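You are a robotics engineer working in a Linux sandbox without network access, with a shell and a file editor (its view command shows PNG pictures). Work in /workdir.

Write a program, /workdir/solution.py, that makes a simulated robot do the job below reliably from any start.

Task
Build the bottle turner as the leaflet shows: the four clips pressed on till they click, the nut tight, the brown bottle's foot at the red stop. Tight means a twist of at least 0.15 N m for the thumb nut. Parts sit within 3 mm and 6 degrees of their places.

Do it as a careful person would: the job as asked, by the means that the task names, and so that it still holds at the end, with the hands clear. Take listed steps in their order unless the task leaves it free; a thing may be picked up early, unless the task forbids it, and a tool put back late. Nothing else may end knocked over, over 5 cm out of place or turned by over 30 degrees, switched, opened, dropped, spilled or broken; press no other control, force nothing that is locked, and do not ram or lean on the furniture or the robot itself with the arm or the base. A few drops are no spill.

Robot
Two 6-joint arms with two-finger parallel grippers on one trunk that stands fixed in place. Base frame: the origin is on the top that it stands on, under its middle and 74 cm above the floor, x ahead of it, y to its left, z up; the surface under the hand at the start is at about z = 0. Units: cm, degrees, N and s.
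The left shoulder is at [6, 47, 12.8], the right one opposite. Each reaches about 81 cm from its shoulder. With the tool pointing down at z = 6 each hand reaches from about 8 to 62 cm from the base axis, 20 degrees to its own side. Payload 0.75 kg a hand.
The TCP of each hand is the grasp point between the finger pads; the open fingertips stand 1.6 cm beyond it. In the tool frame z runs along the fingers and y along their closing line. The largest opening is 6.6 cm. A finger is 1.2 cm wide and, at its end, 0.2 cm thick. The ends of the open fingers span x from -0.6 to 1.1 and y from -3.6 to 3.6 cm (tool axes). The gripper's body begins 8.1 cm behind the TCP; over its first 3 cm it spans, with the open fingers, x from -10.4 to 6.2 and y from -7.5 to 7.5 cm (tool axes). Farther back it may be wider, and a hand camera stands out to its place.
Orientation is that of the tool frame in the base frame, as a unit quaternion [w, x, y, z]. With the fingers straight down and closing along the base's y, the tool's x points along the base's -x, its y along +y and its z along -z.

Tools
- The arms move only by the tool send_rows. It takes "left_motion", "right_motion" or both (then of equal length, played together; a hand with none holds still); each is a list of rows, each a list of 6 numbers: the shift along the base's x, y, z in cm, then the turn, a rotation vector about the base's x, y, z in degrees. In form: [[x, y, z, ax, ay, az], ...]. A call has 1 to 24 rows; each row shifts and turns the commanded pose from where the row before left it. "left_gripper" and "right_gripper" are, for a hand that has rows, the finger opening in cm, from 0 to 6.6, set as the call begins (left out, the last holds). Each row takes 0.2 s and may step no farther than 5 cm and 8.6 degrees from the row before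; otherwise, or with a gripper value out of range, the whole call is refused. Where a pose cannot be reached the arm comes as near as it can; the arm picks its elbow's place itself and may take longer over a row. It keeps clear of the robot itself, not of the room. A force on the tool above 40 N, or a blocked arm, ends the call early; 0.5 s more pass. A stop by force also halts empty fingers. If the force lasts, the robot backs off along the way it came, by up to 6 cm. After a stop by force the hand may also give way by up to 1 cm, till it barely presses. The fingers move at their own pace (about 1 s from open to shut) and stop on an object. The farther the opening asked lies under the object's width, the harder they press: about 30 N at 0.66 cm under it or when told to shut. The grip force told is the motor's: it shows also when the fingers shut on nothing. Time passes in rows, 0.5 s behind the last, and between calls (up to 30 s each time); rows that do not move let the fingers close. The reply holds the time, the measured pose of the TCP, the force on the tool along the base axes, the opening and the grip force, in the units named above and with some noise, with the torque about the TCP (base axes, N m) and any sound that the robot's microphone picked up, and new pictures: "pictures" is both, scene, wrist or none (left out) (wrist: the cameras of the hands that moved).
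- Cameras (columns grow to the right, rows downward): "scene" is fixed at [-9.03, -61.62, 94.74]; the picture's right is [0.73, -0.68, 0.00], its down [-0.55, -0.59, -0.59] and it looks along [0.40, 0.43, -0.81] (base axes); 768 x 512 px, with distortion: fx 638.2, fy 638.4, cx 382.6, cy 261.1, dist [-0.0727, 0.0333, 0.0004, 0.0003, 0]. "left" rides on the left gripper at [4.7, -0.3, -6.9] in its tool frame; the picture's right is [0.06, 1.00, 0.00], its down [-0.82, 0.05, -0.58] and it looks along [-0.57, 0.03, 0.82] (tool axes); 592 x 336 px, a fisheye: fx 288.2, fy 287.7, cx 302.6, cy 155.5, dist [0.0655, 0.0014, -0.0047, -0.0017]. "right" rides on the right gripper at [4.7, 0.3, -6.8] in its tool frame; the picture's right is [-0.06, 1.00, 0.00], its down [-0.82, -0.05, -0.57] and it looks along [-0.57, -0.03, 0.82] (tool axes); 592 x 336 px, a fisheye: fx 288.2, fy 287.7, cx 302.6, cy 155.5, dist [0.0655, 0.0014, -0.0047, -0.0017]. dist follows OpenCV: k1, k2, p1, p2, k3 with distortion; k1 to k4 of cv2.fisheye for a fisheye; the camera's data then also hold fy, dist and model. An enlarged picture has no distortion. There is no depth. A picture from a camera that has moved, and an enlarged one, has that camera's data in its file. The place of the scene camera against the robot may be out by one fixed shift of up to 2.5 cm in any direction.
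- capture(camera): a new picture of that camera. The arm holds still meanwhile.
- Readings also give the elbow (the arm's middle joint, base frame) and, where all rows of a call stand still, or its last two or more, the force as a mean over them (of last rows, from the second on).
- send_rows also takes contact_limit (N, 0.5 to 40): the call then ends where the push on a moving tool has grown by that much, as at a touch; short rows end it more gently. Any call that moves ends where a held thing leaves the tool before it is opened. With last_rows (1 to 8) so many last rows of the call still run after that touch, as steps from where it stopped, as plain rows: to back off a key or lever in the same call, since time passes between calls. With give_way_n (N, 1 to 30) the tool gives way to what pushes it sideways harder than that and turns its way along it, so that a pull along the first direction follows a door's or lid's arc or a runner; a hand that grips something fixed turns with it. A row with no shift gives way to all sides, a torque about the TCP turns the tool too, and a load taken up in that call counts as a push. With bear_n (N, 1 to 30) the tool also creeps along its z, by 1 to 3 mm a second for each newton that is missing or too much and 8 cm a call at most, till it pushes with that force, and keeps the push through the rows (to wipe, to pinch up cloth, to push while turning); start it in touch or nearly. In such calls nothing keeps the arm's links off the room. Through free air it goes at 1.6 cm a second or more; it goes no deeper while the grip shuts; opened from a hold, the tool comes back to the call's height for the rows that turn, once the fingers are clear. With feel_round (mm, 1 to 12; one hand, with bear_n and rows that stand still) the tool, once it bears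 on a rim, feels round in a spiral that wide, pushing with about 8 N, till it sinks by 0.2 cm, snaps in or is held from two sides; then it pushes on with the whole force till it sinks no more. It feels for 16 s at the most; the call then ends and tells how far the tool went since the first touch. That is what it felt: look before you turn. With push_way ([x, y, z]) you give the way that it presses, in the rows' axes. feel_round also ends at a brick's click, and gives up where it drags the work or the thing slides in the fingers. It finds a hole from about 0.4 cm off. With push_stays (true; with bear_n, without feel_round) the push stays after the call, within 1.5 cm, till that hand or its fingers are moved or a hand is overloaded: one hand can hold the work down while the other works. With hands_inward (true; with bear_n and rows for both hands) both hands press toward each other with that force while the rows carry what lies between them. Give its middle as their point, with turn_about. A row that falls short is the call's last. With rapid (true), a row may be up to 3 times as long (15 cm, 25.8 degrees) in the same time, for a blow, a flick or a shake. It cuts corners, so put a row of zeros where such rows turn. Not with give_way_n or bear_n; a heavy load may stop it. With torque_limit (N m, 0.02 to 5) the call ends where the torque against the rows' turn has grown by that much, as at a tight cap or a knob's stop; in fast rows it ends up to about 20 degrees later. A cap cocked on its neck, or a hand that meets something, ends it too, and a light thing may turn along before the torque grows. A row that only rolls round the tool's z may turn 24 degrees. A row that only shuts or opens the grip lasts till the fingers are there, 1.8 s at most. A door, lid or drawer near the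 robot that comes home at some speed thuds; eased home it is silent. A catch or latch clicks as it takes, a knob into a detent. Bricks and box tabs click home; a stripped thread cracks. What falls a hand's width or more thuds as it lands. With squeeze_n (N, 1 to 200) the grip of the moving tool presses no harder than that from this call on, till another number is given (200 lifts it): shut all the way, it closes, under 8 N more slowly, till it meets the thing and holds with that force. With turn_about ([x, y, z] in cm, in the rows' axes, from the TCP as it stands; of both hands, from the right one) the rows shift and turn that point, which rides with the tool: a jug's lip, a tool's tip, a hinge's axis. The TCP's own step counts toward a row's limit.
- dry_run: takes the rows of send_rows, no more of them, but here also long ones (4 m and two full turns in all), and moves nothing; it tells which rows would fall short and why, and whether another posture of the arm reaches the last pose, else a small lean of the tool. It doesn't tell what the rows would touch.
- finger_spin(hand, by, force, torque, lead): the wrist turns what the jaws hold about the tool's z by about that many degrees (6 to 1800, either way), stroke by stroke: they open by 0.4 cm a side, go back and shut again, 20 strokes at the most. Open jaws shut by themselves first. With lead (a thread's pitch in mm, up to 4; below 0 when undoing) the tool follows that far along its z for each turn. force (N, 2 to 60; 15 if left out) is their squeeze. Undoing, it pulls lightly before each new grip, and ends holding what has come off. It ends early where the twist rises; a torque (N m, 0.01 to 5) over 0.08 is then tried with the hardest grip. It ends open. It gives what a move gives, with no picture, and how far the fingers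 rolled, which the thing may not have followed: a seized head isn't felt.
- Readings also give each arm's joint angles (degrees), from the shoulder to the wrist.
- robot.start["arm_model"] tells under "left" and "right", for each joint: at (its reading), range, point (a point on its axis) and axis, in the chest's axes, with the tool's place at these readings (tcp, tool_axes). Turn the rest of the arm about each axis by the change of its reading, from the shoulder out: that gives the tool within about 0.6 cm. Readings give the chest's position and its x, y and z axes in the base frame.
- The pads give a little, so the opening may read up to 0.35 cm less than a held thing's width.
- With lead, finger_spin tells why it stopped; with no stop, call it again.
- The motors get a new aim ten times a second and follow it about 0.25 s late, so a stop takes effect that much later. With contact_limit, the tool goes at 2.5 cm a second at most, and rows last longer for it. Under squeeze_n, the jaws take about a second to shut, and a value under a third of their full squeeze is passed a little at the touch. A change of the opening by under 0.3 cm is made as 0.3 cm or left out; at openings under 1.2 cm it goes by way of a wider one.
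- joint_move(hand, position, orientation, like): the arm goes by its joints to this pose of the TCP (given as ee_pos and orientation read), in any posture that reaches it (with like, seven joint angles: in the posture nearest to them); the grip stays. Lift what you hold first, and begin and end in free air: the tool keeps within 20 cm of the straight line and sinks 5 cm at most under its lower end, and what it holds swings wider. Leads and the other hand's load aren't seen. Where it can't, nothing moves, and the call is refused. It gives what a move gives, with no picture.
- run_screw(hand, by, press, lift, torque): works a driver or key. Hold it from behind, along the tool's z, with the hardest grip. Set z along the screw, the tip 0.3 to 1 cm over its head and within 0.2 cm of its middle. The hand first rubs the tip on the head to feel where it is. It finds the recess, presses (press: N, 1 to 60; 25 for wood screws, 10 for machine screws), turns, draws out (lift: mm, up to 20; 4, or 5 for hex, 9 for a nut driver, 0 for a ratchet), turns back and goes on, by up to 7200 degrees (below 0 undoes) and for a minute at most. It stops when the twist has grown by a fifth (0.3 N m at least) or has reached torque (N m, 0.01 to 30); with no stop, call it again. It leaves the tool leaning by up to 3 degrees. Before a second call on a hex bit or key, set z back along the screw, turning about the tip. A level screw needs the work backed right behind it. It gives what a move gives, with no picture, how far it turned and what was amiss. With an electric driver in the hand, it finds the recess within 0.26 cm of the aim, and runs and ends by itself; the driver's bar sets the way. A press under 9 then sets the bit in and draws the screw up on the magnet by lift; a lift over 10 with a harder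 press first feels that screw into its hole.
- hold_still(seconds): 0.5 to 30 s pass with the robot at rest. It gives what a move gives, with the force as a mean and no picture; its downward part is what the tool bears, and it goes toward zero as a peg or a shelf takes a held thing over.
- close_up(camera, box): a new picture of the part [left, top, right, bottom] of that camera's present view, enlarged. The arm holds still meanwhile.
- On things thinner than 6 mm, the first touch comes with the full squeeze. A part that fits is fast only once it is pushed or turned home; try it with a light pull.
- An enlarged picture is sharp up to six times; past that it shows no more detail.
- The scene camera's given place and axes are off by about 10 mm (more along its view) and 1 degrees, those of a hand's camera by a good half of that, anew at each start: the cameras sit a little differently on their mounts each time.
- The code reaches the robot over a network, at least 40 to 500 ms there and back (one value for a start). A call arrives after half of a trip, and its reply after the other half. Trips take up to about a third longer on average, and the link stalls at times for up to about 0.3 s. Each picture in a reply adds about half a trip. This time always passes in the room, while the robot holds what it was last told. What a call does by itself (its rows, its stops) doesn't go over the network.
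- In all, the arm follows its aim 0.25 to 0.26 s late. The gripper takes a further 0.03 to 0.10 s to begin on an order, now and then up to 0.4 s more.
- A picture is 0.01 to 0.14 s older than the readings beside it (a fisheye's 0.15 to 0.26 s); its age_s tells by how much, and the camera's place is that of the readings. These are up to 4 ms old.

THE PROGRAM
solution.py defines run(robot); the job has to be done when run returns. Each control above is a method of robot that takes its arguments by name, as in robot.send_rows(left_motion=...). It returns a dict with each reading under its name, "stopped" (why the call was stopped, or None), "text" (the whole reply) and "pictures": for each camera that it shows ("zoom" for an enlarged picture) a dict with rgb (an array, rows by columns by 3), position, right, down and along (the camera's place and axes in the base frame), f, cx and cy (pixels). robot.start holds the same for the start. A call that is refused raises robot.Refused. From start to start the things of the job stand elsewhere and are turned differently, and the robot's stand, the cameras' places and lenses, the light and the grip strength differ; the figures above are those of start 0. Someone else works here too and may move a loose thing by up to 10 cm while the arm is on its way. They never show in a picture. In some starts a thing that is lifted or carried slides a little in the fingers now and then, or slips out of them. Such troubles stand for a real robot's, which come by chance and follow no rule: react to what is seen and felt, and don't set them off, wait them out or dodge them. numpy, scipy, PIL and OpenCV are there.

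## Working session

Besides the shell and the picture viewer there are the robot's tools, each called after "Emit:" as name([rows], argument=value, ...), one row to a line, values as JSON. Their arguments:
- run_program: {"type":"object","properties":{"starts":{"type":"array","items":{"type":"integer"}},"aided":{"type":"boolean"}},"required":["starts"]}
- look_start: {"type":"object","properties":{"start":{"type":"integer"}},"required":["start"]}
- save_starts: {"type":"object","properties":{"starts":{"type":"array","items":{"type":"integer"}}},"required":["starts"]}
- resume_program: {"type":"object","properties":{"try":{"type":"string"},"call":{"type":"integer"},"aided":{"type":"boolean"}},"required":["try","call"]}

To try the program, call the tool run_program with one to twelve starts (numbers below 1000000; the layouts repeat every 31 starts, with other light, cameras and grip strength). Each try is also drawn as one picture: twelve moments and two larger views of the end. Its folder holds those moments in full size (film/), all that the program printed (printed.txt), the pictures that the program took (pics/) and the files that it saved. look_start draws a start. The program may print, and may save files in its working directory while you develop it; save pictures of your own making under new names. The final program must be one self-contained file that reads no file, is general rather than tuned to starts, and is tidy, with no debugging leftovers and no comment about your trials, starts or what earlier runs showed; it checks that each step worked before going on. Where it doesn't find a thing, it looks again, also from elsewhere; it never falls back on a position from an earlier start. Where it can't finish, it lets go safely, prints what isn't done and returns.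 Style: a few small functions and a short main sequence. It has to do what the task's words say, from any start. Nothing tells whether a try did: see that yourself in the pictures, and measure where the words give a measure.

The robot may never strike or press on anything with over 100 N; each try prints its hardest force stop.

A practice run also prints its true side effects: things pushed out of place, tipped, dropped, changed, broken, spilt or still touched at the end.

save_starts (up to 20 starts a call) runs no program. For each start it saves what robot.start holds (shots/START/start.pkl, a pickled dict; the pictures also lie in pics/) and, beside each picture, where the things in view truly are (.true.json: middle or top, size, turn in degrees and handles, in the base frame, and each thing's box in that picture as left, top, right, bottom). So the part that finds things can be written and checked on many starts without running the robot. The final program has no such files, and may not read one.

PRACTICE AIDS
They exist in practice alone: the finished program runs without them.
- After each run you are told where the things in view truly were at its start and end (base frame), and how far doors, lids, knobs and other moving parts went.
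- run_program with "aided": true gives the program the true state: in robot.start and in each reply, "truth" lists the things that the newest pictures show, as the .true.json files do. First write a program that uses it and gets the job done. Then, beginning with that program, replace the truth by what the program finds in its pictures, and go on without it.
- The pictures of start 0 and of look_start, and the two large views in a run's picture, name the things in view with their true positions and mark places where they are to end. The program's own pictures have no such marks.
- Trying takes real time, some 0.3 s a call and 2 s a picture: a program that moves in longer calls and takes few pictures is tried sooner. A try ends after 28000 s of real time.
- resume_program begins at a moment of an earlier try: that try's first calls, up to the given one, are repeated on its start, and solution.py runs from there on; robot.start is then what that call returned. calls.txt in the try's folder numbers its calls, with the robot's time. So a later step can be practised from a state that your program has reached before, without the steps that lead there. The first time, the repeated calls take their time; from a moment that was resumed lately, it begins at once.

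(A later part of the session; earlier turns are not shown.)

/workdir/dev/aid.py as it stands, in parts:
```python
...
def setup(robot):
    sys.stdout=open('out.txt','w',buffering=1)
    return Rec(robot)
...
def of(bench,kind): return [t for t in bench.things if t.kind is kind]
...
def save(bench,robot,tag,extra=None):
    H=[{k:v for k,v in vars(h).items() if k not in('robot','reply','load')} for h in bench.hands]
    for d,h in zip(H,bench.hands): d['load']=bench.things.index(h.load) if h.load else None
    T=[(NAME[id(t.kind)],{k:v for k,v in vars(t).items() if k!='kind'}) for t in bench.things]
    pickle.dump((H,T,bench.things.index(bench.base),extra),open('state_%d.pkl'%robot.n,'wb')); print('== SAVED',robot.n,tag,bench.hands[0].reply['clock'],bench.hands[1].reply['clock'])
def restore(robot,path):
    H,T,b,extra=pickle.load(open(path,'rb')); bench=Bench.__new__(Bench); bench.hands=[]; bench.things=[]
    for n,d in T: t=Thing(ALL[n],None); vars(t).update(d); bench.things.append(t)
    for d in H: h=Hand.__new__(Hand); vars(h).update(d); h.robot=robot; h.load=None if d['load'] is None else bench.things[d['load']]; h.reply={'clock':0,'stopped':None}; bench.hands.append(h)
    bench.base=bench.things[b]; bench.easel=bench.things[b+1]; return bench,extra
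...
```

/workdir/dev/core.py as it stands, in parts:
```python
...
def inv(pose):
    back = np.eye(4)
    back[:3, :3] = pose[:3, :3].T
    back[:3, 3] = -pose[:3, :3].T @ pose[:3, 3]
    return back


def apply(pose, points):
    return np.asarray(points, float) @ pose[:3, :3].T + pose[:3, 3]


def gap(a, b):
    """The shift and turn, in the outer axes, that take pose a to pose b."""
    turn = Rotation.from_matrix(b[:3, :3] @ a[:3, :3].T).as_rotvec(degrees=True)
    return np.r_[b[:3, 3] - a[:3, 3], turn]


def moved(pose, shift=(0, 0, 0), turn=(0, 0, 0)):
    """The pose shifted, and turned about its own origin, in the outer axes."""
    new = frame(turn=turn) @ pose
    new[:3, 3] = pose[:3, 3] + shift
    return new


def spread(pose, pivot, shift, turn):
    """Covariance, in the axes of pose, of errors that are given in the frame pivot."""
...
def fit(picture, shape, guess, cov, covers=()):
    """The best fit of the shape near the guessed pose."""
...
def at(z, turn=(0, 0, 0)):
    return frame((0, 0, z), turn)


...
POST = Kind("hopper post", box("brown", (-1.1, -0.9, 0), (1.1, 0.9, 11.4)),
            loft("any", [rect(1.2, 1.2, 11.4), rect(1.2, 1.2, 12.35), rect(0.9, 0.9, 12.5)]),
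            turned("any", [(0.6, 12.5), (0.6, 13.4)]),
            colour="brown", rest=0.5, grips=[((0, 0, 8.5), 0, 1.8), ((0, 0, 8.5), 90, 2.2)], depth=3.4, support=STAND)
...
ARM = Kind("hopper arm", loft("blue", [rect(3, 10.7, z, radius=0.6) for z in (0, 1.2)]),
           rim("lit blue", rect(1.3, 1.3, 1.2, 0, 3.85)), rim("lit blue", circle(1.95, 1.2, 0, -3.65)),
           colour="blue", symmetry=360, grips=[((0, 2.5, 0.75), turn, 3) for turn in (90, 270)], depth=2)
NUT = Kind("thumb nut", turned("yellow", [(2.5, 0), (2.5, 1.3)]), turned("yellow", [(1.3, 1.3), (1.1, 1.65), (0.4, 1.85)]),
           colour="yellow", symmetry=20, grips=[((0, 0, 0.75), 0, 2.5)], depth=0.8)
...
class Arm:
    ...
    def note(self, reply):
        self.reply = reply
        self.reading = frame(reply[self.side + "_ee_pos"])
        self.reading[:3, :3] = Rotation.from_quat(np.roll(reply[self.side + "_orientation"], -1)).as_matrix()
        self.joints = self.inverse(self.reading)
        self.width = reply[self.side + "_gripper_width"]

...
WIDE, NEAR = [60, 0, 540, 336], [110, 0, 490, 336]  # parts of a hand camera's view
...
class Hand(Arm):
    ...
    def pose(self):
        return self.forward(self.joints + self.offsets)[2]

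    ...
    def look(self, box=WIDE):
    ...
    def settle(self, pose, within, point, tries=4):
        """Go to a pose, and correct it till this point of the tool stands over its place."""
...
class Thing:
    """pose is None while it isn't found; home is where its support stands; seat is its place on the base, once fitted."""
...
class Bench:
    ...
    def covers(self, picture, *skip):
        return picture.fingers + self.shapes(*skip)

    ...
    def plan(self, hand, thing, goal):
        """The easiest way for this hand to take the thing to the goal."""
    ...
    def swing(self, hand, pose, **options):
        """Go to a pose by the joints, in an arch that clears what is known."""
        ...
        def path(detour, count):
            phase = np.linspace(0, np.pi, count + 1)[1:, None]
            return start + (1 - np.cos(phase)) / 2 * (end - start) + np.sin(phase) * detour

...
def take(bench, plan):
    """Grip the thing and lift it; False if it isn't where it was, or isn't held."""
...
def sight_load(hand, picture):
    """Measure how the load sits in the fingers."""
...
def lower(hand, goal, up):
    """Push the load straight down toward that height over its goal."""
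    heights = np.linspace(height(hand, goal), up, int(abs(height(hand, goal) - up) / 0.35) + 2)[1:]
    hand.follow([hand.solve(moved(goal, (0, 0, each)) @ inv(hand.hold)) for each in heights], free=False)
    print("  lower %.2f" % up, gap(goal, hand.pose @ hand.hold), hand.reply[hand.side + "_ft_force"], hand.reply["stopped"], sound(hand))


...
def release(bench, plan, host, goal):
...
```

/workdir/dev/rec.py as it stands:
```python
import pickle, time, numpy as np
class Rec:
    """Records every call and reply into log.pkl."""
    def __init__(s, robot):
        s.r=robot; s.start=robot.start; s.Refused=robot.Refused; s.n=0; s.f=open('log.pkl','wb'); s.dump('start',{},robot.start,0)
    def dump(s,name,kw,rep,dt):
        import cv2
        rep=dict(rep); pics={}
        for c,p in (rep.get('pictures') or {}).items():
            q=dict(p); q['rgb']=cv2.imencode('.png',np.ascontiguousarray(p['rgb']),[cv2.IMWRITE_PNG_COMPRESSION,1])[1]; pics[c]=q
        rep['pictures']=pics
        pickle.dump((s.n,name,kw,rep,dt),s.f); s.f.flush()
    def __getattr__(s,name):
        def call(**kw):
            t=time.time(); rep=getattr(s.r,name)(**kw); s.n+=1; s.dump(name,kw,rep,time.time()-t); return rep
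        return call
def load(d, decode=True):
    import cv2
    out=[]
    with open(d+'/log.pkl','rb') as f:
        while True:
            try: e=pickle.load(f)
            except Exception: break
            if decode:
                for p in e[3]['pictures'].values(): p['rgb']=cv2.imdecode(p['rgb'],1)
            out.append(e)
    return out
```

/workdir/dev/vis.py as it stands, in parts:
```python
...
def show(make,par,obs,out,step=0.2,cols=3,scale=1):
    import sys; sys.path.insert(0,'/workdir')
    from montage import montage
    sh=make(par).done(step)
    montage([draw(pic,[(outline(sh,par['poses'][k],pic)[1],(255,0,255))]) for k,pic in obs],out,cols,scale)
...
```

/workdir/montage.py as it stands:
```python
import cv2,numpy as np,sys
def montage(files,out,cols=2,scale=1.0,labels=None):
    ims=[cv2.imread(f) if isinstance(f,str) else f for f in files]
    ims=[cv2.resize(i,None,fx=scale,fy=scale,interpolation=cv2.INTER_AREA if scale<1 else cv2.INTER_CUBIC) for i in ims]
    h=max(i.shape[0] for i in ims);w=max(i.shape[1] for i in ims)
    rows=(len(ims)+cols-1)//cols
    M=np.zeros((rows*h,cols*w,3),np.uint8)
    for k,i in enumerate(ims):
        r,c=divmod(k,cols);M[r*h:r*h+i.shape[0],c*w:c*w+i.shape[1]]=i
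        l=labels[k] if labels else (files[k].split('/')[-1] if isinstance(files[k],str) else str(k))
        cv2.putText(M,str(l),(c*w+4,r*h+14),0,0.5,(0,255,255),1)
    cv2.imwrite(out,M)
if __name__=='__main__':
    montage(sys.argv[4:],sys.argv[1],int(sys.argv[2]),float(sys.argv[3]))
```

Emit:
run_program(starts=[11,25])

```text
start 11: the program crashed; ended at 154 s after 34 calls; force stops 0; side effects: none; picture: runs/018_start11/film.png
truly, at the start (base frame, cm): turner base middle [32.4, -8.8, 2.3], turned -86.0 degrees; bearing block middle [18.4, 37.7, 2.5], turned -64.0 degrees; bearing block middle [29.6, 26.9, 2.5], turned -97.0 degrees; bearing block middle [30.9, 23.4, 2.5], turned -117.0 degrees; bearing block middle [41.7, 11.6, 2.5], turned -104.0 degrees; roller middle [49.7, 27.2, 2.3], turned -94.0 degrees; roller middle [56.1, 26.8, 2.3], turned -94.0 degrees; small brown bottle middle [55.2, -43.2, 3.7], turned -62.0 degrees; stop peg middle [36.7, -37.4, 4.7], turned 89.0 degrees; hopper post middle [36.6, -44.1, 7.2], turned -91.0 degrees; hopper arm middle [27.2, -33.1, 0.6], turned 171.0 degrees; sand hopper middle [36.4, -51.9, 3.7], turned 89.0 degrees; catch pan middle [18.5, -26.7, 1.5], turned -84.0 degrees; bearing clip middle [29.9, 36.3, 0.7], turned -110.0 degrees; bearing clip middle [15.3, 29.1, 0.7], turned -74.0 degrees; bearing clip middle [17.8, 25.4, 0.7], turned -105.0 degrees
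truly, at the end (base frame, cm): turner base middle [32.4, -8.8, 2.3], turned -86.0 degrees; bearing block middle [18.4, 37.7, 2.5], turned -64.0 degrees; bearing block middle [29.6, 26.9, 2.5], turned -97.0 degrees; bearing block middle [30.9, 23.4, 2.5], turned -117.0 degrees; bearing block middle [41.7, 11.6, 2.5], turned -104.0 degrees; roller middle [49.7, 27.2, 2.3], turned -94.0 degrees; roller middle [56.1, 26.8, 2.3], turned -94.0 degrees; small brown bottle middle [55.2, -43.2, 3.7], turned -62.0 degrees; stop peg middle [36.7, -37.4, 4.7], turned 89.0 degrees; hopper post middle [36.6, -44.1, 7.2], turned -91.0 degrees; hopper arm middle [27.2, -33.1, 0.6], turned 171.0 degrees; sand hopper middle [36.4, -51.9, 3.7], turned 89.0 degrees; catch pan middle [18.5, -26.7, 1.5], turned -84.0 degrees; bearing clip middle [29.9, 36.3, 0.7], turned -110.0 degrees; bearing clip middle [15.3, 29.1, 0.7], turned -74.0 degrees; bearing clip middle [17.8, 25.4, 0.7], turned -105.0 degrees
Traceback (most recent call last):
  File "solution.py", line 5, in run
    bench=Bench(robot); survey_base(bench); search(bench,bench.hands,list(STOCK)); compare(bench,robot.start['truth'])
                                                                                                 ~~~~~~~~~~~^^^^^^^^^
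KeyError: 'truth'

start 25: the program crashed; ended at 286 s after 61 calls; force stops 0; side effects: none; picture: runs/018_start25/film.png
truly, at the start (base frame, cm): turner base middle [36.2, 6.9, 2.3], turned -65.0 degrees; bearing block middle [30.7, 46.4, 2.5], turned -60.0 degrees; bearing block middle [19.3, 41.2, 2.5], turned -116.0 degrees; bearing block middle [28.4, 36.9, 2.5], turned -125.0 degrees; bearing block middle [29.4, 29.1, 2.5], turned -86.0 degrees; roller middle [39.7, 37.8, 2.3], turned -75.0 degrees; roller middle [45.9, 39.5, 2.3], turned -75.0 degrees; small brown bottle middle [54.1, -31.9, 3.7], turned -83.0 degrees; stop peg middle [34.1, -19.4, 4.7], turned 95.0 degrees; hopper post middle [34.7, -26.1, 7.2], turned -85.0 degrees; hopper arm middle [27.0, -37.9, 0.6], turned -176.0 degrees; sand hopper middle [35.4, -33.8, 3.7], turned 95.0 degrees; catch pan middle [14.8, -15.1, 1.5], turned -121.0 degrees; bearing clip middle [18.0, 46.4, 0.7], turned -57.0 degrees; bearing clip middle [31.3, 32.6, 0.7], turned -85.0 degrees; bearing clip middle [20.2, 35.5, 0.7], turned -117.0 degrees
truly, at the end (base frame, cm): turner base middle [36.2, 6.9, 2.3], turned -65.0 degrees; bearing block middle [30.7, 46.4, 2.5], turned -60.0 degrees; bearing block middle [19.3, 41.2, 2.5], turned -116.0 degrees; bearing block middle [28.4, 36.9, 2.5], turned -125.0 degrees; bearing block middle [29.4, 29.1, 2.5], turned -86.0 degrees; roller middle [39.7, 37.8, 2.3], turned -75.0 degrees; roller middle [45.9, 39.5, 2.3], turned -75.0 degrees; small brown bottle middle [54.1, -31.9, 3.7], turned -83.0 degrees; stop peg middle [34.1, -19.4, 4.7], turned 95.0 degrees; hopper post middle [34.7, -26.1, 7.2], turned -85.0 degrees; hopper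 arm middle [27.0, -37.9, 0.6], turned -176.0 degrees; sand hopper middle [35.4, -33.8, 3.7], turned 95.0 degrees; catch pan middle [14.8, -15.1, 1.5], turned -121.0 degrees; bearing clip middle [18.0, 46.4, 0.7], turned -57.0 degrees; bearing clip middle [31.3, 32.6, 0.7], turned -85.0 degrees; bearing clip middle [20.2, 35.5, 0.7], turned -117.0 degrees
Traceback (most recent call last):
  File "solution.py", line 5, in run
    bench=Bench(robot); survey_base(bench); search(bench,bench.hands,list(STOCK)); compare(bench,robot.start['truth'])
                                                                                                 ~~~~~~~~~~~^^^^^^^^^
KeyError: 'truth'
```

```bash
cd /workdir && cat runs/018_start11/out.txt runs/018_start25/out.txt
```

```text
base left 1.0
base left 1.0
base left 0.99
base right 1.0
base right 1.0
base right 1.0
calib [ 32.3   -8.77 -85.79  -0.81   0.33  -0.11   1.72  -0.48  -4.82   0.18   0.16   0.01   0.38  -0.15  -1.61] [0.7 0.6 0.6 0.9 0.6 0.6]
leaflet [np.float64(0.61), np.float64(0.56), np.float64(0.6), np.float64(0.97), np.float64(0.59), np.float64(0.6)] [52.04 -7.13  0.    0.    0.    1.58]
scan 0 left [0, 0, 0, 42, 0, 0, 0, 69, 72, 80, 72, 71, 72, 74, 80, 0, 0]
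scan 0 right [0, 57, 61, 42, 87, 67, 83, 69, 72, 80, 72, 71, 72, 74, 80, 0, 0]
scan 1 left [45, 57, 61, 42, 87, 67, 83, 69, 72, 80, 75, 71, 72, 74, 80, 0, 0]
scan 1 right [68, 67, 68, 63, 87, 67, 83, 69, 72, 80, 75, 71, 72, 74, 80, 0, 0]
scan 2 left [68, 67, 68, 63, 87, 67, 83, 69, 78, 82, 75, 71, 72, 74, 80, 77, 70]
base left 1.0
base left 1.0
base left 0.98
base right 0.99
base right 1.0
base right 1.0
calib [ 35.89   7.03 -65.32   1.25  -0.48   0.44  -1.89   1.63  -1.65   0.06   0.02   0.11   0.86  -0.53  -3.08] [2.  0.9 0.9 2.6 1.9 0.7]
leaflet [np.float64(0.5), np.float64(0.51), np.float64(0.3), np.float64(0.46), np.float64(0.39), np.float64(0.62)] [52.23  3.38  0.    0.    0.    0.42]
scan 0 left [0, 0, 0, 0, 0, 0, 0, 55, 58, 83, 77, 79, 78, 85, 80, 77, 56]
scan 0 right [0, 70, 76, 68, 91, 68, 83, 55, 58, 83, 77, 79, 78, 85, 80, 77, 57]
scan 1 left [0, 70, 76, 68, 91, 68, 83, 89, 88, 83, 77, 79, 78, 85, 80, 77, 57]
scan 1 right [81, 91, 76, 68, 91, 68, 83, 89, 88, 83, 77, 79, 78, 85, 80, 77, 57]
scan 2 left [81, 91, 76, 68, 91, 68, 83, 89, 88, 83, 77, 79, 78, 85, 80, 77, 57]
scan 2 right [81, 91, 76, 68, 91, 77, 83, 89, 88, 83, 77, 79, 78, 85, 80, 77, 57]
scan 3 left [81, 91, 76, 68, 91, 77, 83, 89, 88, 83, 77, 79, 78, 85, 80, 77, 57]
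scan 3 right [81, 91, 76, 74, 91, 77, 83, 89, 88, 83, 77, 79, 78, 85, 80, 77, 57]
scan 4 left [81, 91, 76, 74, 91, 77, 83, 89, 88, 83, 77, 79, 78, 85, 80, 77, 57]
scan 4 right [81, 91, 76, 74, 91, 77, 83, 89, 88, 83, 77, 79, 78, 85, 80, 77, 57]
scan 5 left [81, 91, 76, 74, 91, 77, 83, 89, 88, 83, 77, 79, 78, 85, 80, 77, 57]
scan 5 right [81, 91, 76, 74, 91, 77, 83, 89, 88, 83, 77, 79, 78, 85, 80, 77, 57]
scan 6 left [81, 91, 76, 74, 91, 77, 83, 89, 88, 83, 77, 79, 78, 85, 80, 77, 57]
scan 6 right [81, 91, 76, 74, 91, 77, 83, 89, 88, 83, 77, 79, 78, 85, 80, 77, 57]
```

Emit:
run_program(starts=[11,25], aided=true)

```text
start 11: the program ran to its end; ended at 212 s after 81 calls; force stops 0; side effects: none; picture: runs/019_start11/film.png
truly, at the start (base frame, cm): turner base middle [32.4, -8.8, 2.3], turned -86.0 degrees; bearing block middle [18.4, 37.7, 2.5], turned -64.0 degrees; bearing block middle [29.6, 26.9, 2.5], turned -97.0 degrees; bearing block middle [30.9, 23.4, 2.5], turned -117.0 degrees; bearing block middle [41.7, 11.6, 2.5], turned -104.0 degrees; roller middle [49.7, 27.2, 2.3], turned -94.0 degrees; roller middle [56.1, 26.8, 2.3], turned -94.0 degrees; small brown bottle middle [55.2, -43.2, 3.7], turned -62.0 degrees; stop peg middle [36.7, -37.4, 4.7], turned 89.0 degrees; hopper post middle [36.6, -44.1, 7.2], turned -91.0 degrees; hopper arm middle [27.2, -33.1, 0.6], turned 171.0 degrees; sand hopper middle [36.4, -51.9, 3.7], turned 89.0 degrees; catch pan middle [18.5, -26.7, 1.5], turned -84.0 degrees; bearing clip middle [29.9, 36.3, 0.7], turned -110.0 degrees; bearing clip middle [15.3, 29.1, 0.7], turned -74.0 degrees; bearing clip middle [17.8, 25.4, 0.7], turned -105.0 degrees
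truly, at the end (base frame, cm): turner base middle [32.4, -8.8, 2.3], turned -86.0 degrees; bearing block middle [18.4, 37.7, 2.5], turned -64.0 degrees; bearing block middle [29.6, 26.9, 2.5], turned -97.0 degrees; bearing block middle [30.9, 23.4, 2.5], turned -117.0 degrees; bearing block middle [41.7, 11.6, 2.5], turned -104.0 degrees; roller middle [49.7, 27.2, 2.3], turned -94.0 degrees; roller middle [56.1, 26.8, 2.3], turned -94.0 degrees; small brown bottle middle [55.2, -43.2, 3.7], turned -62.0 degrees; stop peg middle [36.7, -37.4, 4.7], turned 89.0 degrees; hopper post middle [38.4, -16.1, 7.9], turned 94.0 degrees; hopper arm middle [34.4, -16.5, 13.0], turned -86.0 degrees; sand hopper middle [36.4, -51.9, 3.7], turned 89.0 degrees; catch pan middle [18.5, -26.7, 1.5], turned -84.0 degrees; bearing clip middle [29.9, 36.3, 0.7], turned -110.0 degrees; bearing clip middle [15.3, 29.1, 0.7], turned -74.0 degrees; bearing clip middle [17.8, 25.4, 0.7], turned -105.0 degrees

start 25: the program ran to its end; ended at 257 s after 97 calls; force stops 0; side effects: none; picture: runs/019_start25/film.png
truly, at the start (base frame, cm): turner base middle [36.2, 6.9, 2.3], turned -65.0 degrees; bearing block middle [30.7, 46.4, 2.5], turned -60.0 degrees; bearing block middle [19.3, 41.2, 2.5], turned -116.0 degrees; bearing block middle [28.4, 36.9, 2.5], turned -125.0 degrees; bearing block middle [29.4, 29.1, 2.5], turned -86.0 degrees; roller middle [39.7, 37.8, 2.3], turned -75.0 degrees; roller middle [45.9, 39.5, 2.3], turned -75.0 degrees; small brown bottle middle [54.1, -31.9, 3.7], turned -83.0 degrees; stop peg middle [34.1, -19.4, 4.7], turned 95.0 degrees; hopper post middle [34.7, -26.1, 7.2], turned -85.0 degrees; hopper arm middle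 [27.0, -37.9, 0.6], turned -176.0 degrees; sand hopper middle [35.4, -33.8, 3.7], turned 95.0 degrees; catch pan middle [14.8, -15.1, 1.5], turned -121.0 degrees; bearing clip middle [18.0, 46.4, 0.7], turned -57.0 degrees; bearing clip middle [31.3, 32.6, 0.7], turned -85.0 degrees; bearing clip middle [20.2, 35.5, 0.7], turned -117.0 degrees
truly, at the end (base frame, cm): turner base middle [36.2, 6.9, 2.3], turned -65.0 degrees; bearing block middle [30.7, 46.4, 2.5], turned -60.0 degrees; bearing block middle [19.3, 41.2, 2.5], turned -116.0 degrees; bearing block middle [28.4, 36.9, 2.5], turned -125.0 degrees; bearing block middle [29.4, 29.1, 2.5], turned -86.0 degrees; roller middle [39.7, 37.8, 2.3], turned -75.0 degrees; roller middle [45.9, 39.5, 2.3], turned -75.0 degrees; small brown bottle middle [54.1, -31.9, 3.7], turned -83.0 degrees; stop peg middle [34.2, -19.3, 4.7], turned 95.0 degrees; hopper post middle [49.6, 4.7, 6.0], turned -63.0 degrees; hopper arm middle [40.4, -0.1, 4.6], turned -67.0 degrees; sand hopper middle [35.6, -33.7, 3.7], turned 95.0 degrees; catch pan middle [14.8, -15.1, 1.5], turned -121.0 degrees; bearing clip middle [18.0, 46.4, 0.7], turned -57.0 degrees; bearing clip middle [31.3, 32.6, 0.7], turned -85.0 degrees; bearing clip middle [20.2, 35.5, 0.7], turned -117.0 degrees
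```

```bash
cd /workdir
grep -v '^scan' runs/019_start25/out.txt; grep -E 'SAVED|final|plan' runs/019_start11/out.txt
```

```text
base left 1.0
base left 1.0
base left 0.98
base right 0.99
base right 1.0
base right 1.0
calib [ 35.84   7.04 -65.47   1.26  -0.45   0.35  -1.94   1.73  -1.5    0.16   0.02   0.12   0.82  -0.51  -2.84] [2.3 0.6 1.  2.6 1.8 0.6]
leaflet [np.float64(0.5), np.float64(0.5), np.float64(0.32), np.float64(0.47), np.float64(0.39), np.float64(0.62)] [52.18  3.37  0.    0.    0.    0.28]
world shift [-0.41  0.44  0.    0.    0.   -0.47]
   bearing block [  -0.48   -0.29 -179.05]
   bearing block [  -0.44   -0.41 -179.78]
   bearing block [  -0.43   -0.38 -179.7 ]
   bearing block [  -0.29   -0.35 -179.07]
   roller [  -0.39    0.11 -179.9 ]
   roller [ -0.38   0.12 180.  ]
   small brown bottle [0.77 0.4  0.45]
   stop peg [  0.39  -0.08 -96.62]
   hopper post [   0.63    0.01 -178.02]
   hopper arm [ 0.71 -0.07  0.5 ]
   sand hopper [  0.73   0.11 -24.72]
   catch pan [   0.5    -0.29 -179.29]
   bearing clip [ -0.54  -0.43 179.41]
   bearing clip [  -0.33   -0.34 -178.96]
   bearing clip [ -0.4   -0.38 179.44]
== SAVED 32 hopper post 123.3 112.9
plan 0.85 lean 29.999999999999996 2.2
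see hopper post 0.88 0.78 397 [-0.02  0.11  0.07  0.21 -0.   -1.32]
  settle 1 [0.01 0.08 0.03]
  settle 2 [0.06 0.05 0.05]
see hopper post 0.76 0.72 607 [-0.02 -0.    0.08 -0.03  0.07  0.14]
  settle 0 [0.04 0.06 0.13]
grip 2.1 [-0.13  0.11 -0.07 -0.29 -0.22  0.21]
held 0.59 0.50 659 [ 0.46 -0.12  0.46  0.25  2.43 -0.57]
base 0.92 0.93 528 [ 0.04  0.15 -0.1   0.08  0.06 -0.05]
  settle 3 [-0.66 -0.33 -1.38]
held 0.74 0.59 560 [ 1.17 -0.04  0.06  0.19  5.8  -0.14]
base 0.95 0.95 231 [-0.02 -0.02 -0.12  0.03  0.12 -0.01]
  settle 3 [-0.12 -0.05 -0.69]
  lower 3.39 [ 0.19  0.08  3.68  0.39 -0.07 -0.06] [2.8, 2.5, 30.8] None []
  lower 2.58 [ 0.19  0.09  3.02  0.13 -0.27  0.08] [4.1, 1.4, 29.6] None []
  lower 1.92 [ 0.04  0.06  2.41  0.22 -0.15  0.46] [2.1, -0.6, 28.3] None []
  feel [-0.61 -0.66  1.86 -3.05  2.99  3.01] None []
  lower 0.76 [-0.32 -0.36  1.12 -1.    0.99  0.15] [1.5, 1.0, 29.7] None []
  lower 0.02 [-0.22 -0.28  0.41 -0.84  0.76  0.17] [2.7, 1.9, 29.5] None []
base 0.99 0.98 1763 [ 0.06 -0.06 -0.04  0.06  0.29 -0.04]
final 0.33 0.31 415 [-0.02  0.19 -0.47 -2.88 -0.77  0.27]
== SAVED 62 hopper arm 123.3 192.7
plan 2.03 lean 24.000000000000014 3
see hopper arm 1.00 0.95 725 [ 0.05 -0.02 -0.12  0.01 -0.   -0.31]
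  settle 3 [ 0.14 -0.03  0.16]
  settle 3 [-0.12 -0.05 -0.01]
see hopper arm 0.89 0.88 966 [ 0.03  0.01  0.01  0.   -0.09  0.05]
  settle 3 [-0.06  0.17 -0.02]
grip 2.88 [ 0.17 -0.03 -0.06 -0.    0.14  0.28]
held 1.00 0.95 852 [-0.11  0.03  0.01 -0.13 -0.27 -0.27]
base 1.00 1.00 317 [-0.09  0.07 -0.01  0.04  0.06  0.07]
  settle 3 [ 0.17 -0.19  0.19]
held 1.00 0.95 853 [ 0.    0.   -0.   -0.    0.    0.01]
base 1.00 1.00 335 [-0.    0.01  0.    0.02  0.04 -0.05]
  settle 3 [-0.04 -0.01  0.14]
  lower 1.16 [-0.19 -0.14  1.08 -0.11  0.21  0.22] [12.5, 18.7, 3.0] None []
  lower -0.02 [-0.16 -0.31 -0.12 -0.44  0.04  0.22] [10.5, 17.4, 2.9] None []
base 1.00 1.00 450 [ 0.06 -0.03 -0.07 -0.02  0.14  0.  ]
final 0.24 0.27 740 [ 0.   -0.   -0.17  0.04 -0.12 -7.57]
== SAVED 97 end 123.3 256.6
== SAVED 35 hopper post 131.2 107.0
plan 0.01 lean 7.016709298534876e-15 1.8
final 0.89 0.74 286 [-0.12  0.02  0.16 -0.12  0.01  0.  ]
== SAVED 58 hopper arm 131.2 171.9
plan 0.63 lean 7.016709298534876e-15 3
final 0.96 0.88 893 [ 0.03 -0.08 -0.28  6.62  0.1   0.1 ]
== SAVED 81 end 131.2 211.5
```

View /workdir/runs/019_start25/film.png

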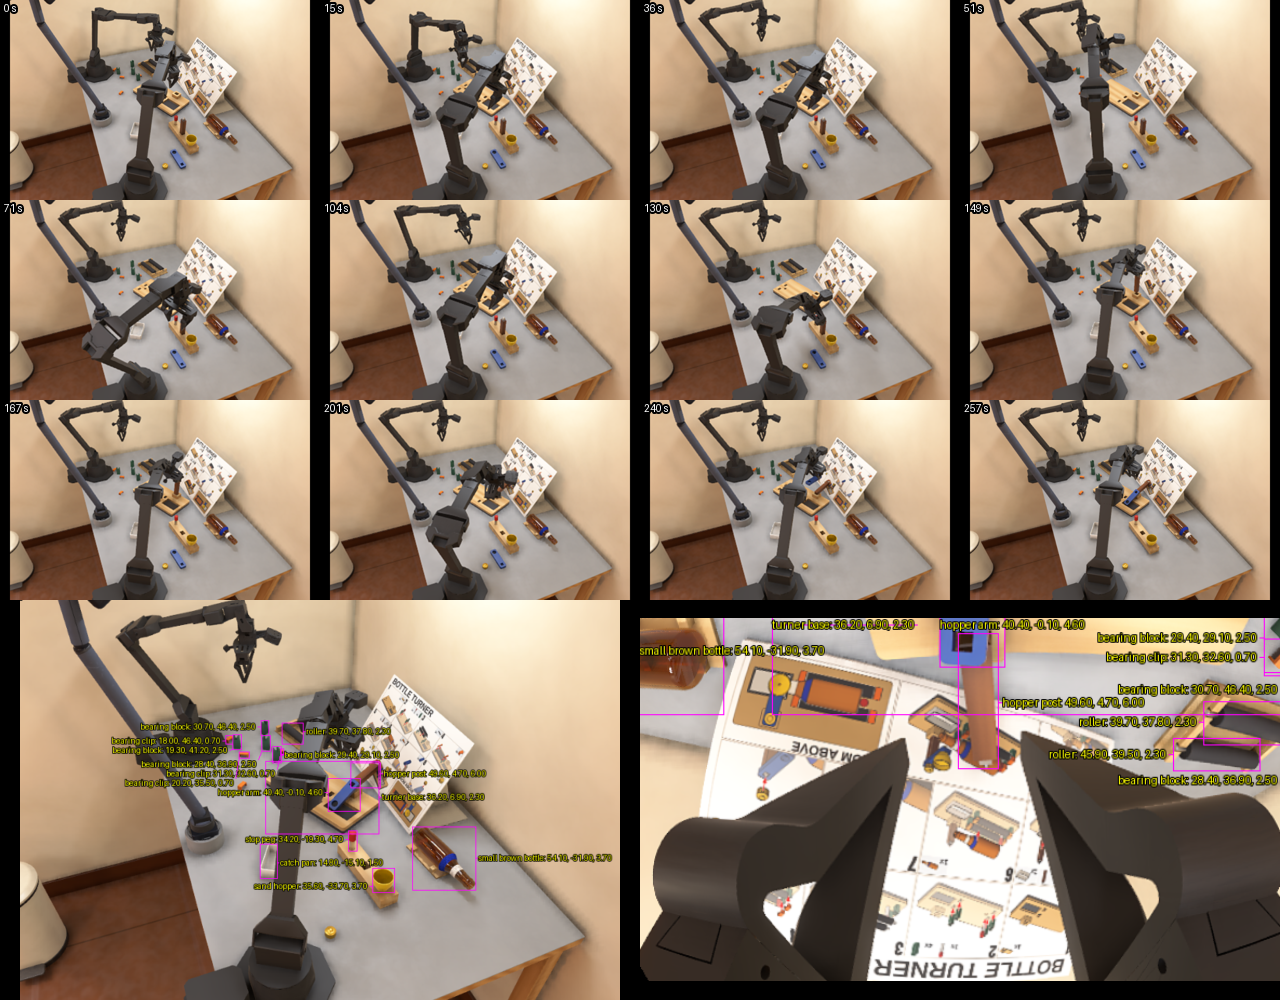

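```bash
cd /workdir/dev && cat > show.py <<'EOF'
"""show.py run first last : montage of the close-ups between two calls, and a list of the calls"""
from tools import *
log=load('../runs/'+sys.argv[1]); a,b=int(sys.argv[2]),int(sys.argv[3]); ims=[];lab=[]
for n,name,kw,rep,dt in log[a:b+1]:
    if name=='close_up': ims.append(np.ascontiguousarray(rep['pictures']['zoom']['rgb'][:,:,::-1])); lab.append(str(n))
    elif len(sys.argv)>4:
        side=sys.argv[4]; print(n,name,len(kw.get(side+'_motion',[])),{k:v for k,v in kw.items() if 'motion' not in k and k not in('position','orientation')},rep.get(side+'_ee_pos'),rep.get(side+'_ft_force'),rep.get(side+'_gripper_width'),rep.get('stopped') or '',[l for l in rep['text'].split('\n') if 'heard' in l or 'reach' in l or 'short' in l] or '')
if ims: montage(ims,'../tmp/m.png',min(len(ims),4),min(1,2.6/min(len(ims),4)),lab)
EOF
python3 show.py 019_start25 33 62 right
```

```text
33 send_rows 13 {'right_gripper': 3.8000000000000003} [31.5, -26.68, 15.34] [1.9, -0.3, 4.2] 3.8  
35 send_rows 5 {} [33.18, -26.38, 12.69] [-1.3, 0.5, 5.2] 3.8  
36 send_rows 4 {} [34.7, -26.08, 10.33] [-0.5, 1.6, 5.0] 3.8  
37 send_rows 2 {} [34.53, -26.2, 10.24] [1.3, -0.1, -3.9] 3.8  
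39 send_rows 2 {'squeeze_n': 200, 'right_gripper': 0.0} [34.51, -26.13, 10.26] [2.2, 4.2, -0.2] 2.1  
40 send_rows 6 {} [34.62, -26.14, 14.16] [1.7, -0.5, -6.7] 2.1  
41 send_rows 24 {} [34.56, -20.6, 44.35] [-3.0, -4.3, -7.9] 2.1  
42 send_rows 24 {} [43.66, 1.48, 18.83] [-4.1, -7.1, -1.4] 2.1  
43 send_rows 2 {} [43.88, 1.75, 17.17] [-7.2, -11.3, 1.2] 2.1  
45 send_rows 3 {} [43.93, 1.71, 17.12] [7.3, 11.7, 10.1] 2.1  
46 send_rows 3 {} [44.18, 1.8, 17.07] [-4.1, -7.1, 13.3] 2.1  
47 send_rows 3 {} [44.24, 1.84, 17.05] [3.4, 3.6, 22.0] 2.1  
48 send_rows 3 {} [44.27, 1.84, 17.03] [9.4, 10.8, 26.4] 2.1  
50 send_rows 3 {} [43.82, 1.65, 17.0] [5.8, 9.1, 17.2] 2.1  
51 send_rows 3 {} [43.93, 1.75, 16.96] [3.0, 1.3, 25.7] 2.1  
52 send_rows 3 {} [43.9, 1.75, 16.84] [1.7, 0.9, 26.5] 2.1  
53 send_rows 3 {} [43.79, 1.67, 16.4] [2.1, 0.3, 28.9] 2.1  
54 send_rows 4 {} [43.94, 1.72, 15.6] [2.8, 2.5, 30.8] 2.1  
55 send_rows 4 {} [43.91, 1.78, 14.94] [4.1, 1.4, 29.6] 2.1  
56 send_rows 4 {} [43.78, 1.74, 14.33] [2.1, -0.6, 28.3] 2.1  
57 send_rows 3 {'bear_n': 10, 'feel_round': 4, 'push_way': [0, 0, -1]} [43.72, 1.6, 13.79] [5.3, 9.7, 13.1] 2.1  
58 send_rows 4 {} [43.63, 1.55, 13.06] [1.5, 1.0, 29.7] 2.1  
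59 send_rows 4 {} [43.69, 1.61, 12.35] [2.7, 1.9, 29.5] 2.1  
60 send_rows 3 {'right_gripper': 3.0} [42.6, 0.55, 7.36] [-6.2, -9.6, -1.7] 2.98  
61 send_rows 7 {} [38.59, -1.44, 7.46] [6.1, 10.4, -1.8] 2.98  
```

View /workdir/tmp/m.png

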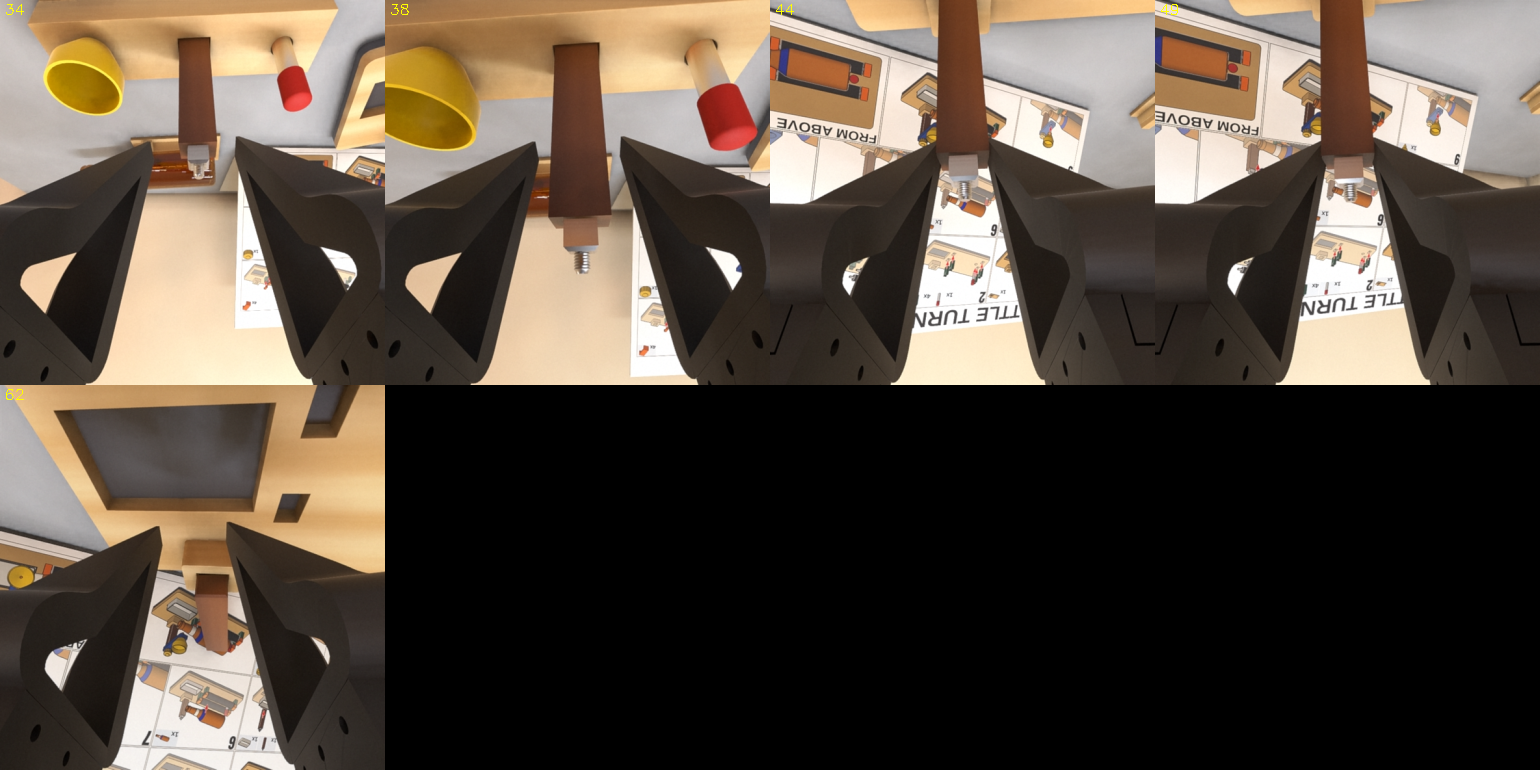

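```bash
cd /workdir
cat > solution.py <<'EOF'
import sys; sys.path.insert(0,'/workdir/dev')
from aid import *
def run(robot):
    robot=setup(robot)
    bench,_=restore(robot,'/workdir/runs/019_start11/state_81.pkl'); L,R=bench.hands; R.note(robot.start if 'right_ee_pos' in robot.start else robot.hold_still(seconds=.5))
    post=of(bench,POST)[0]; arm=of(bench,ARM)[0]; nut=of(bench,NUT)[0]
    P=bench.plan(R,nut,post.pose@at(12.6)); print('plan %.2f'%P.cost,'lean',np.degrees(np.arcsin(-P.grasp[2,0])),P.width)
    take(bench,P); h=R
    seat=inv(arm.pose)@P.goal
    bench.swing(h,moved(P.goal,(0,0,4))@inv(h.hold))
    for up in (2.8,1.2):
        pic=h.look(NEAR); sight_load(h,pic); cov=bench.covers(pic,arm,post)
        f=fit(pic,ARM.shape,arm.pose,spread(arm.pose,arm.pose,(.2,.2,.3),(5,1,2)),cov); print('arm',f.share,f.score,gap(np.eye(4),inv(arm.pose)@f.pose))
        g=fit(pic,POST.shape,post.pose,spread(post.pose,post.pose,(.2,.2,.2),(1,1,2)),cov+[(ARM.shape,f.pose)]); print('post',g.share,g.score,apply(g.pose,[0,0,12.6]),apply(f.pose,[0,3.85,1.2]))
        goal=P.goal.copy(); goal[:3,3]=apply(f.pose,[0,3.85,1.2])
        h.settle(moved(goal,(0,0,up))@inv(h.hold),.1,h.hold[:3,3])
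    h.look(NEAR); save(bench,robot,'hover',goal)
    lower(h,goal,.3); h.look(NEAR)
    for k in range(4):
        h.note(robot.finger_spin(hand='right',by=1080,force=15,torque=.3,lead=1)); print(h.reply['text']); print(gap(goal,h.pose@h.hold)); h.look(NEAR)
        if h.reply['stopped']: break
    h.command_known=False; h.load=None; h.note(robot.send_rows(right_motion=[[0,0,1.5,0,0,0]]*3)); h.look(NEAR)
EOF
```

```text
(no output)
```

Emit:
resume_program(try="019_start11", call=81, aided=true)

```text
start 11: the program ran to its end; ended at 367 s after 27 calls; force stops 0; side effects: turner post is still touched; turner arm is still touched; picture: runs/020_start11/film.png
truly, at the start (base frame, cm): turner base middle [32.4, -8.8, 2.3], turned -86.0 degrees; bearing block middle [18.4, 37.7, 2.5], turned -64.0 degrees; bearing block middle [29.6, 26.9, 2.5], turned -97.0 degrees; bearing block middle [30.9, 23.4, 2.5], turned -117.0 degrees; bearing block middle [41.7, 11.6, 2.5], turned -104.0 degrees; roller middle [49.7, 27.2, 2.3], turned -94.0 degrees; roller middle [56.1, 26.8, 2.3], turned -94.0 degrees; small brown bottle middle [55.2, -43.2, 3.7], turned -62.0 degrees; stop peg middle [36.7, -37.4, 4.7], turned 89.0 degrees; hopper post middle [36.6, -44.1, 7.2], turned -91.0 degrees; hopper arm middle [27.2, -33.1, 0.6], turned 171.0 degrees; sand hopper middle [36.4, -51.9, 3.7], turned 89.0 degrees; catch pan middle [18.5, -26.7, 1.5], turned -84.0 degrees; bearing clip middle [29.9, 36.3, 0.7], turned -110.0 degrees; bearing clip middle [15.3, 29.1, 0.7], turned -74.0 degrees; bearing clip middle [17.8, 25.4, 0.7], turned -105.0 degrees
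truly, at the end (base frame, cm): turner base middle [32.3, -8.8, 2.3], turned -86.0 degrees; bearing block middle [18.4, 37.7, 2.5], turned -64.0 degrees; bearing block middle [29.6, 26.9, 2.5], turned -97.0 degrees; bearing block middle [30.9, 23.4, 2.5], turned -117.0 degrees; bearing block middle [41.7, 11.6, 2.5], turned -104.0 degrees; roller middle [49.7, 27.2, 2.3], turned -94.0 degrees; roller middle [56.1, 26.8, 2.3], turned -94.0 degrees; small brown bottle middle [55.2, -43.2, 3.7], turned -62.0 degrees; stop peg middle [36.7, -37.4, 4.7], turned 89.0 degrees; hopper post middle [38.2, -16.4, 8.0], turned 94.0 degrees; hopper arm middle [34.3, -17.2, 13.4], turned -81.0 degrees; sand hopper middle [36.4, -51.9, 3.7], turned 89.0 degrees; catch pan middle [18.5, -26.7, 1.5], turned -84.0 degrees; bearing clip middle [29.9, 36.3, 0.7], turned -110.0 degrees; bearing clip middle [15.3, 29.1, 0.7], turned -74.0 degrees; bearing clip middle [17.8, 25.4, 0.7], turned -105.0 degrees
```

```bash
cd /workdir/dev && cut -c1-260 ../runs/020_start11/out.txt | grep -v -E '^(left|chest|right_(ori|joint|elbow))' ; python3 show.py 020_start11 1 30
```

```text
plan 1.54 lean -12.00000000000001 2.5
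see thumb nut 0.85 0.72 234 [ 0.11  0.33 -0.02  0.14 -0.08  0.11]
  settle 1 [ 0.15 -0.19 -0.05]
  settle 1 [ 0.04 -0.04  0.  ]
see thumb nut 0.67 0.57 400 [-0.    0.02  0.16  0.04  0.04  0.03]
  settle 0 [0.04 0.01 0.18]
grip 2.33 [-0.   -0.01 -0.18  0.22  0.07  0.23]
held 0.74 0.53 299 [-0.35  0.01  0.09 -0.04 -9.04  0.07]
arm 0.9498936455554163 0.8542026390126767 [ 0.02 -0.1  -0.28  6.61 -0.84 -0.08]
post 0.0 0.0 [ 38.4  -16.14  13.8 ] [ 38.14 -16.06  13.95]
  settle 3 [-0.02  0.09 -0.01]
held 0.77 0.57 301 [ 0.03 -0.01 -0.02  0.14  0.56 -0.07]
arm 0.9449145585030886 0.9393771844269719 [ 0.01 -0.07 -0.19  7.23 -0.06  0.28]
post 0.0 0.0 [ 38.4  -16.14  13.8 ] [ 38.15 -16.03  14.08]
  settle 3 [ 0.02 -0.03 -0.04]
== SAVED 19 hover 0 244.6
  lower 0.30 [ 0.13 -0.06  0.48  0.02 -0.46  0.12] [3.4, 1.2, 8.2] None []
clock: 314.0
right_ee_pos: [38.5, -16.18, 13.78]
right_ft_force: [-0.4, -0.2, 2.7]
right_mean force: [-0.75, -0.48, 1.9]
right_moment: [-0.04, 0.13, 0.0]
right_gripper_width: 6.6
right_finger_force: 0.1
fingers rolled: 72.0
strokes: 4
[  0.04   0.6   -2.04  -2.42  22.08 -55.43]
clock: 365.3
right_ee_pos: [38.59, -15.78, 12.29]
right_ft_force: [-3.9, -2.9, 0.4]
right_mean force: [-4.68, -3.03, 0.39]
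right_moment: [-0.05, -0.22, -0.19]
right_gripper_width: 3.72
right_finger_force: 14.2
fingers rolled: 1.0
strokes: 1
stopped: the grip shut on nothing
[  0.1    0.99  -3.53  -3.18  22.87 -55.58]
```

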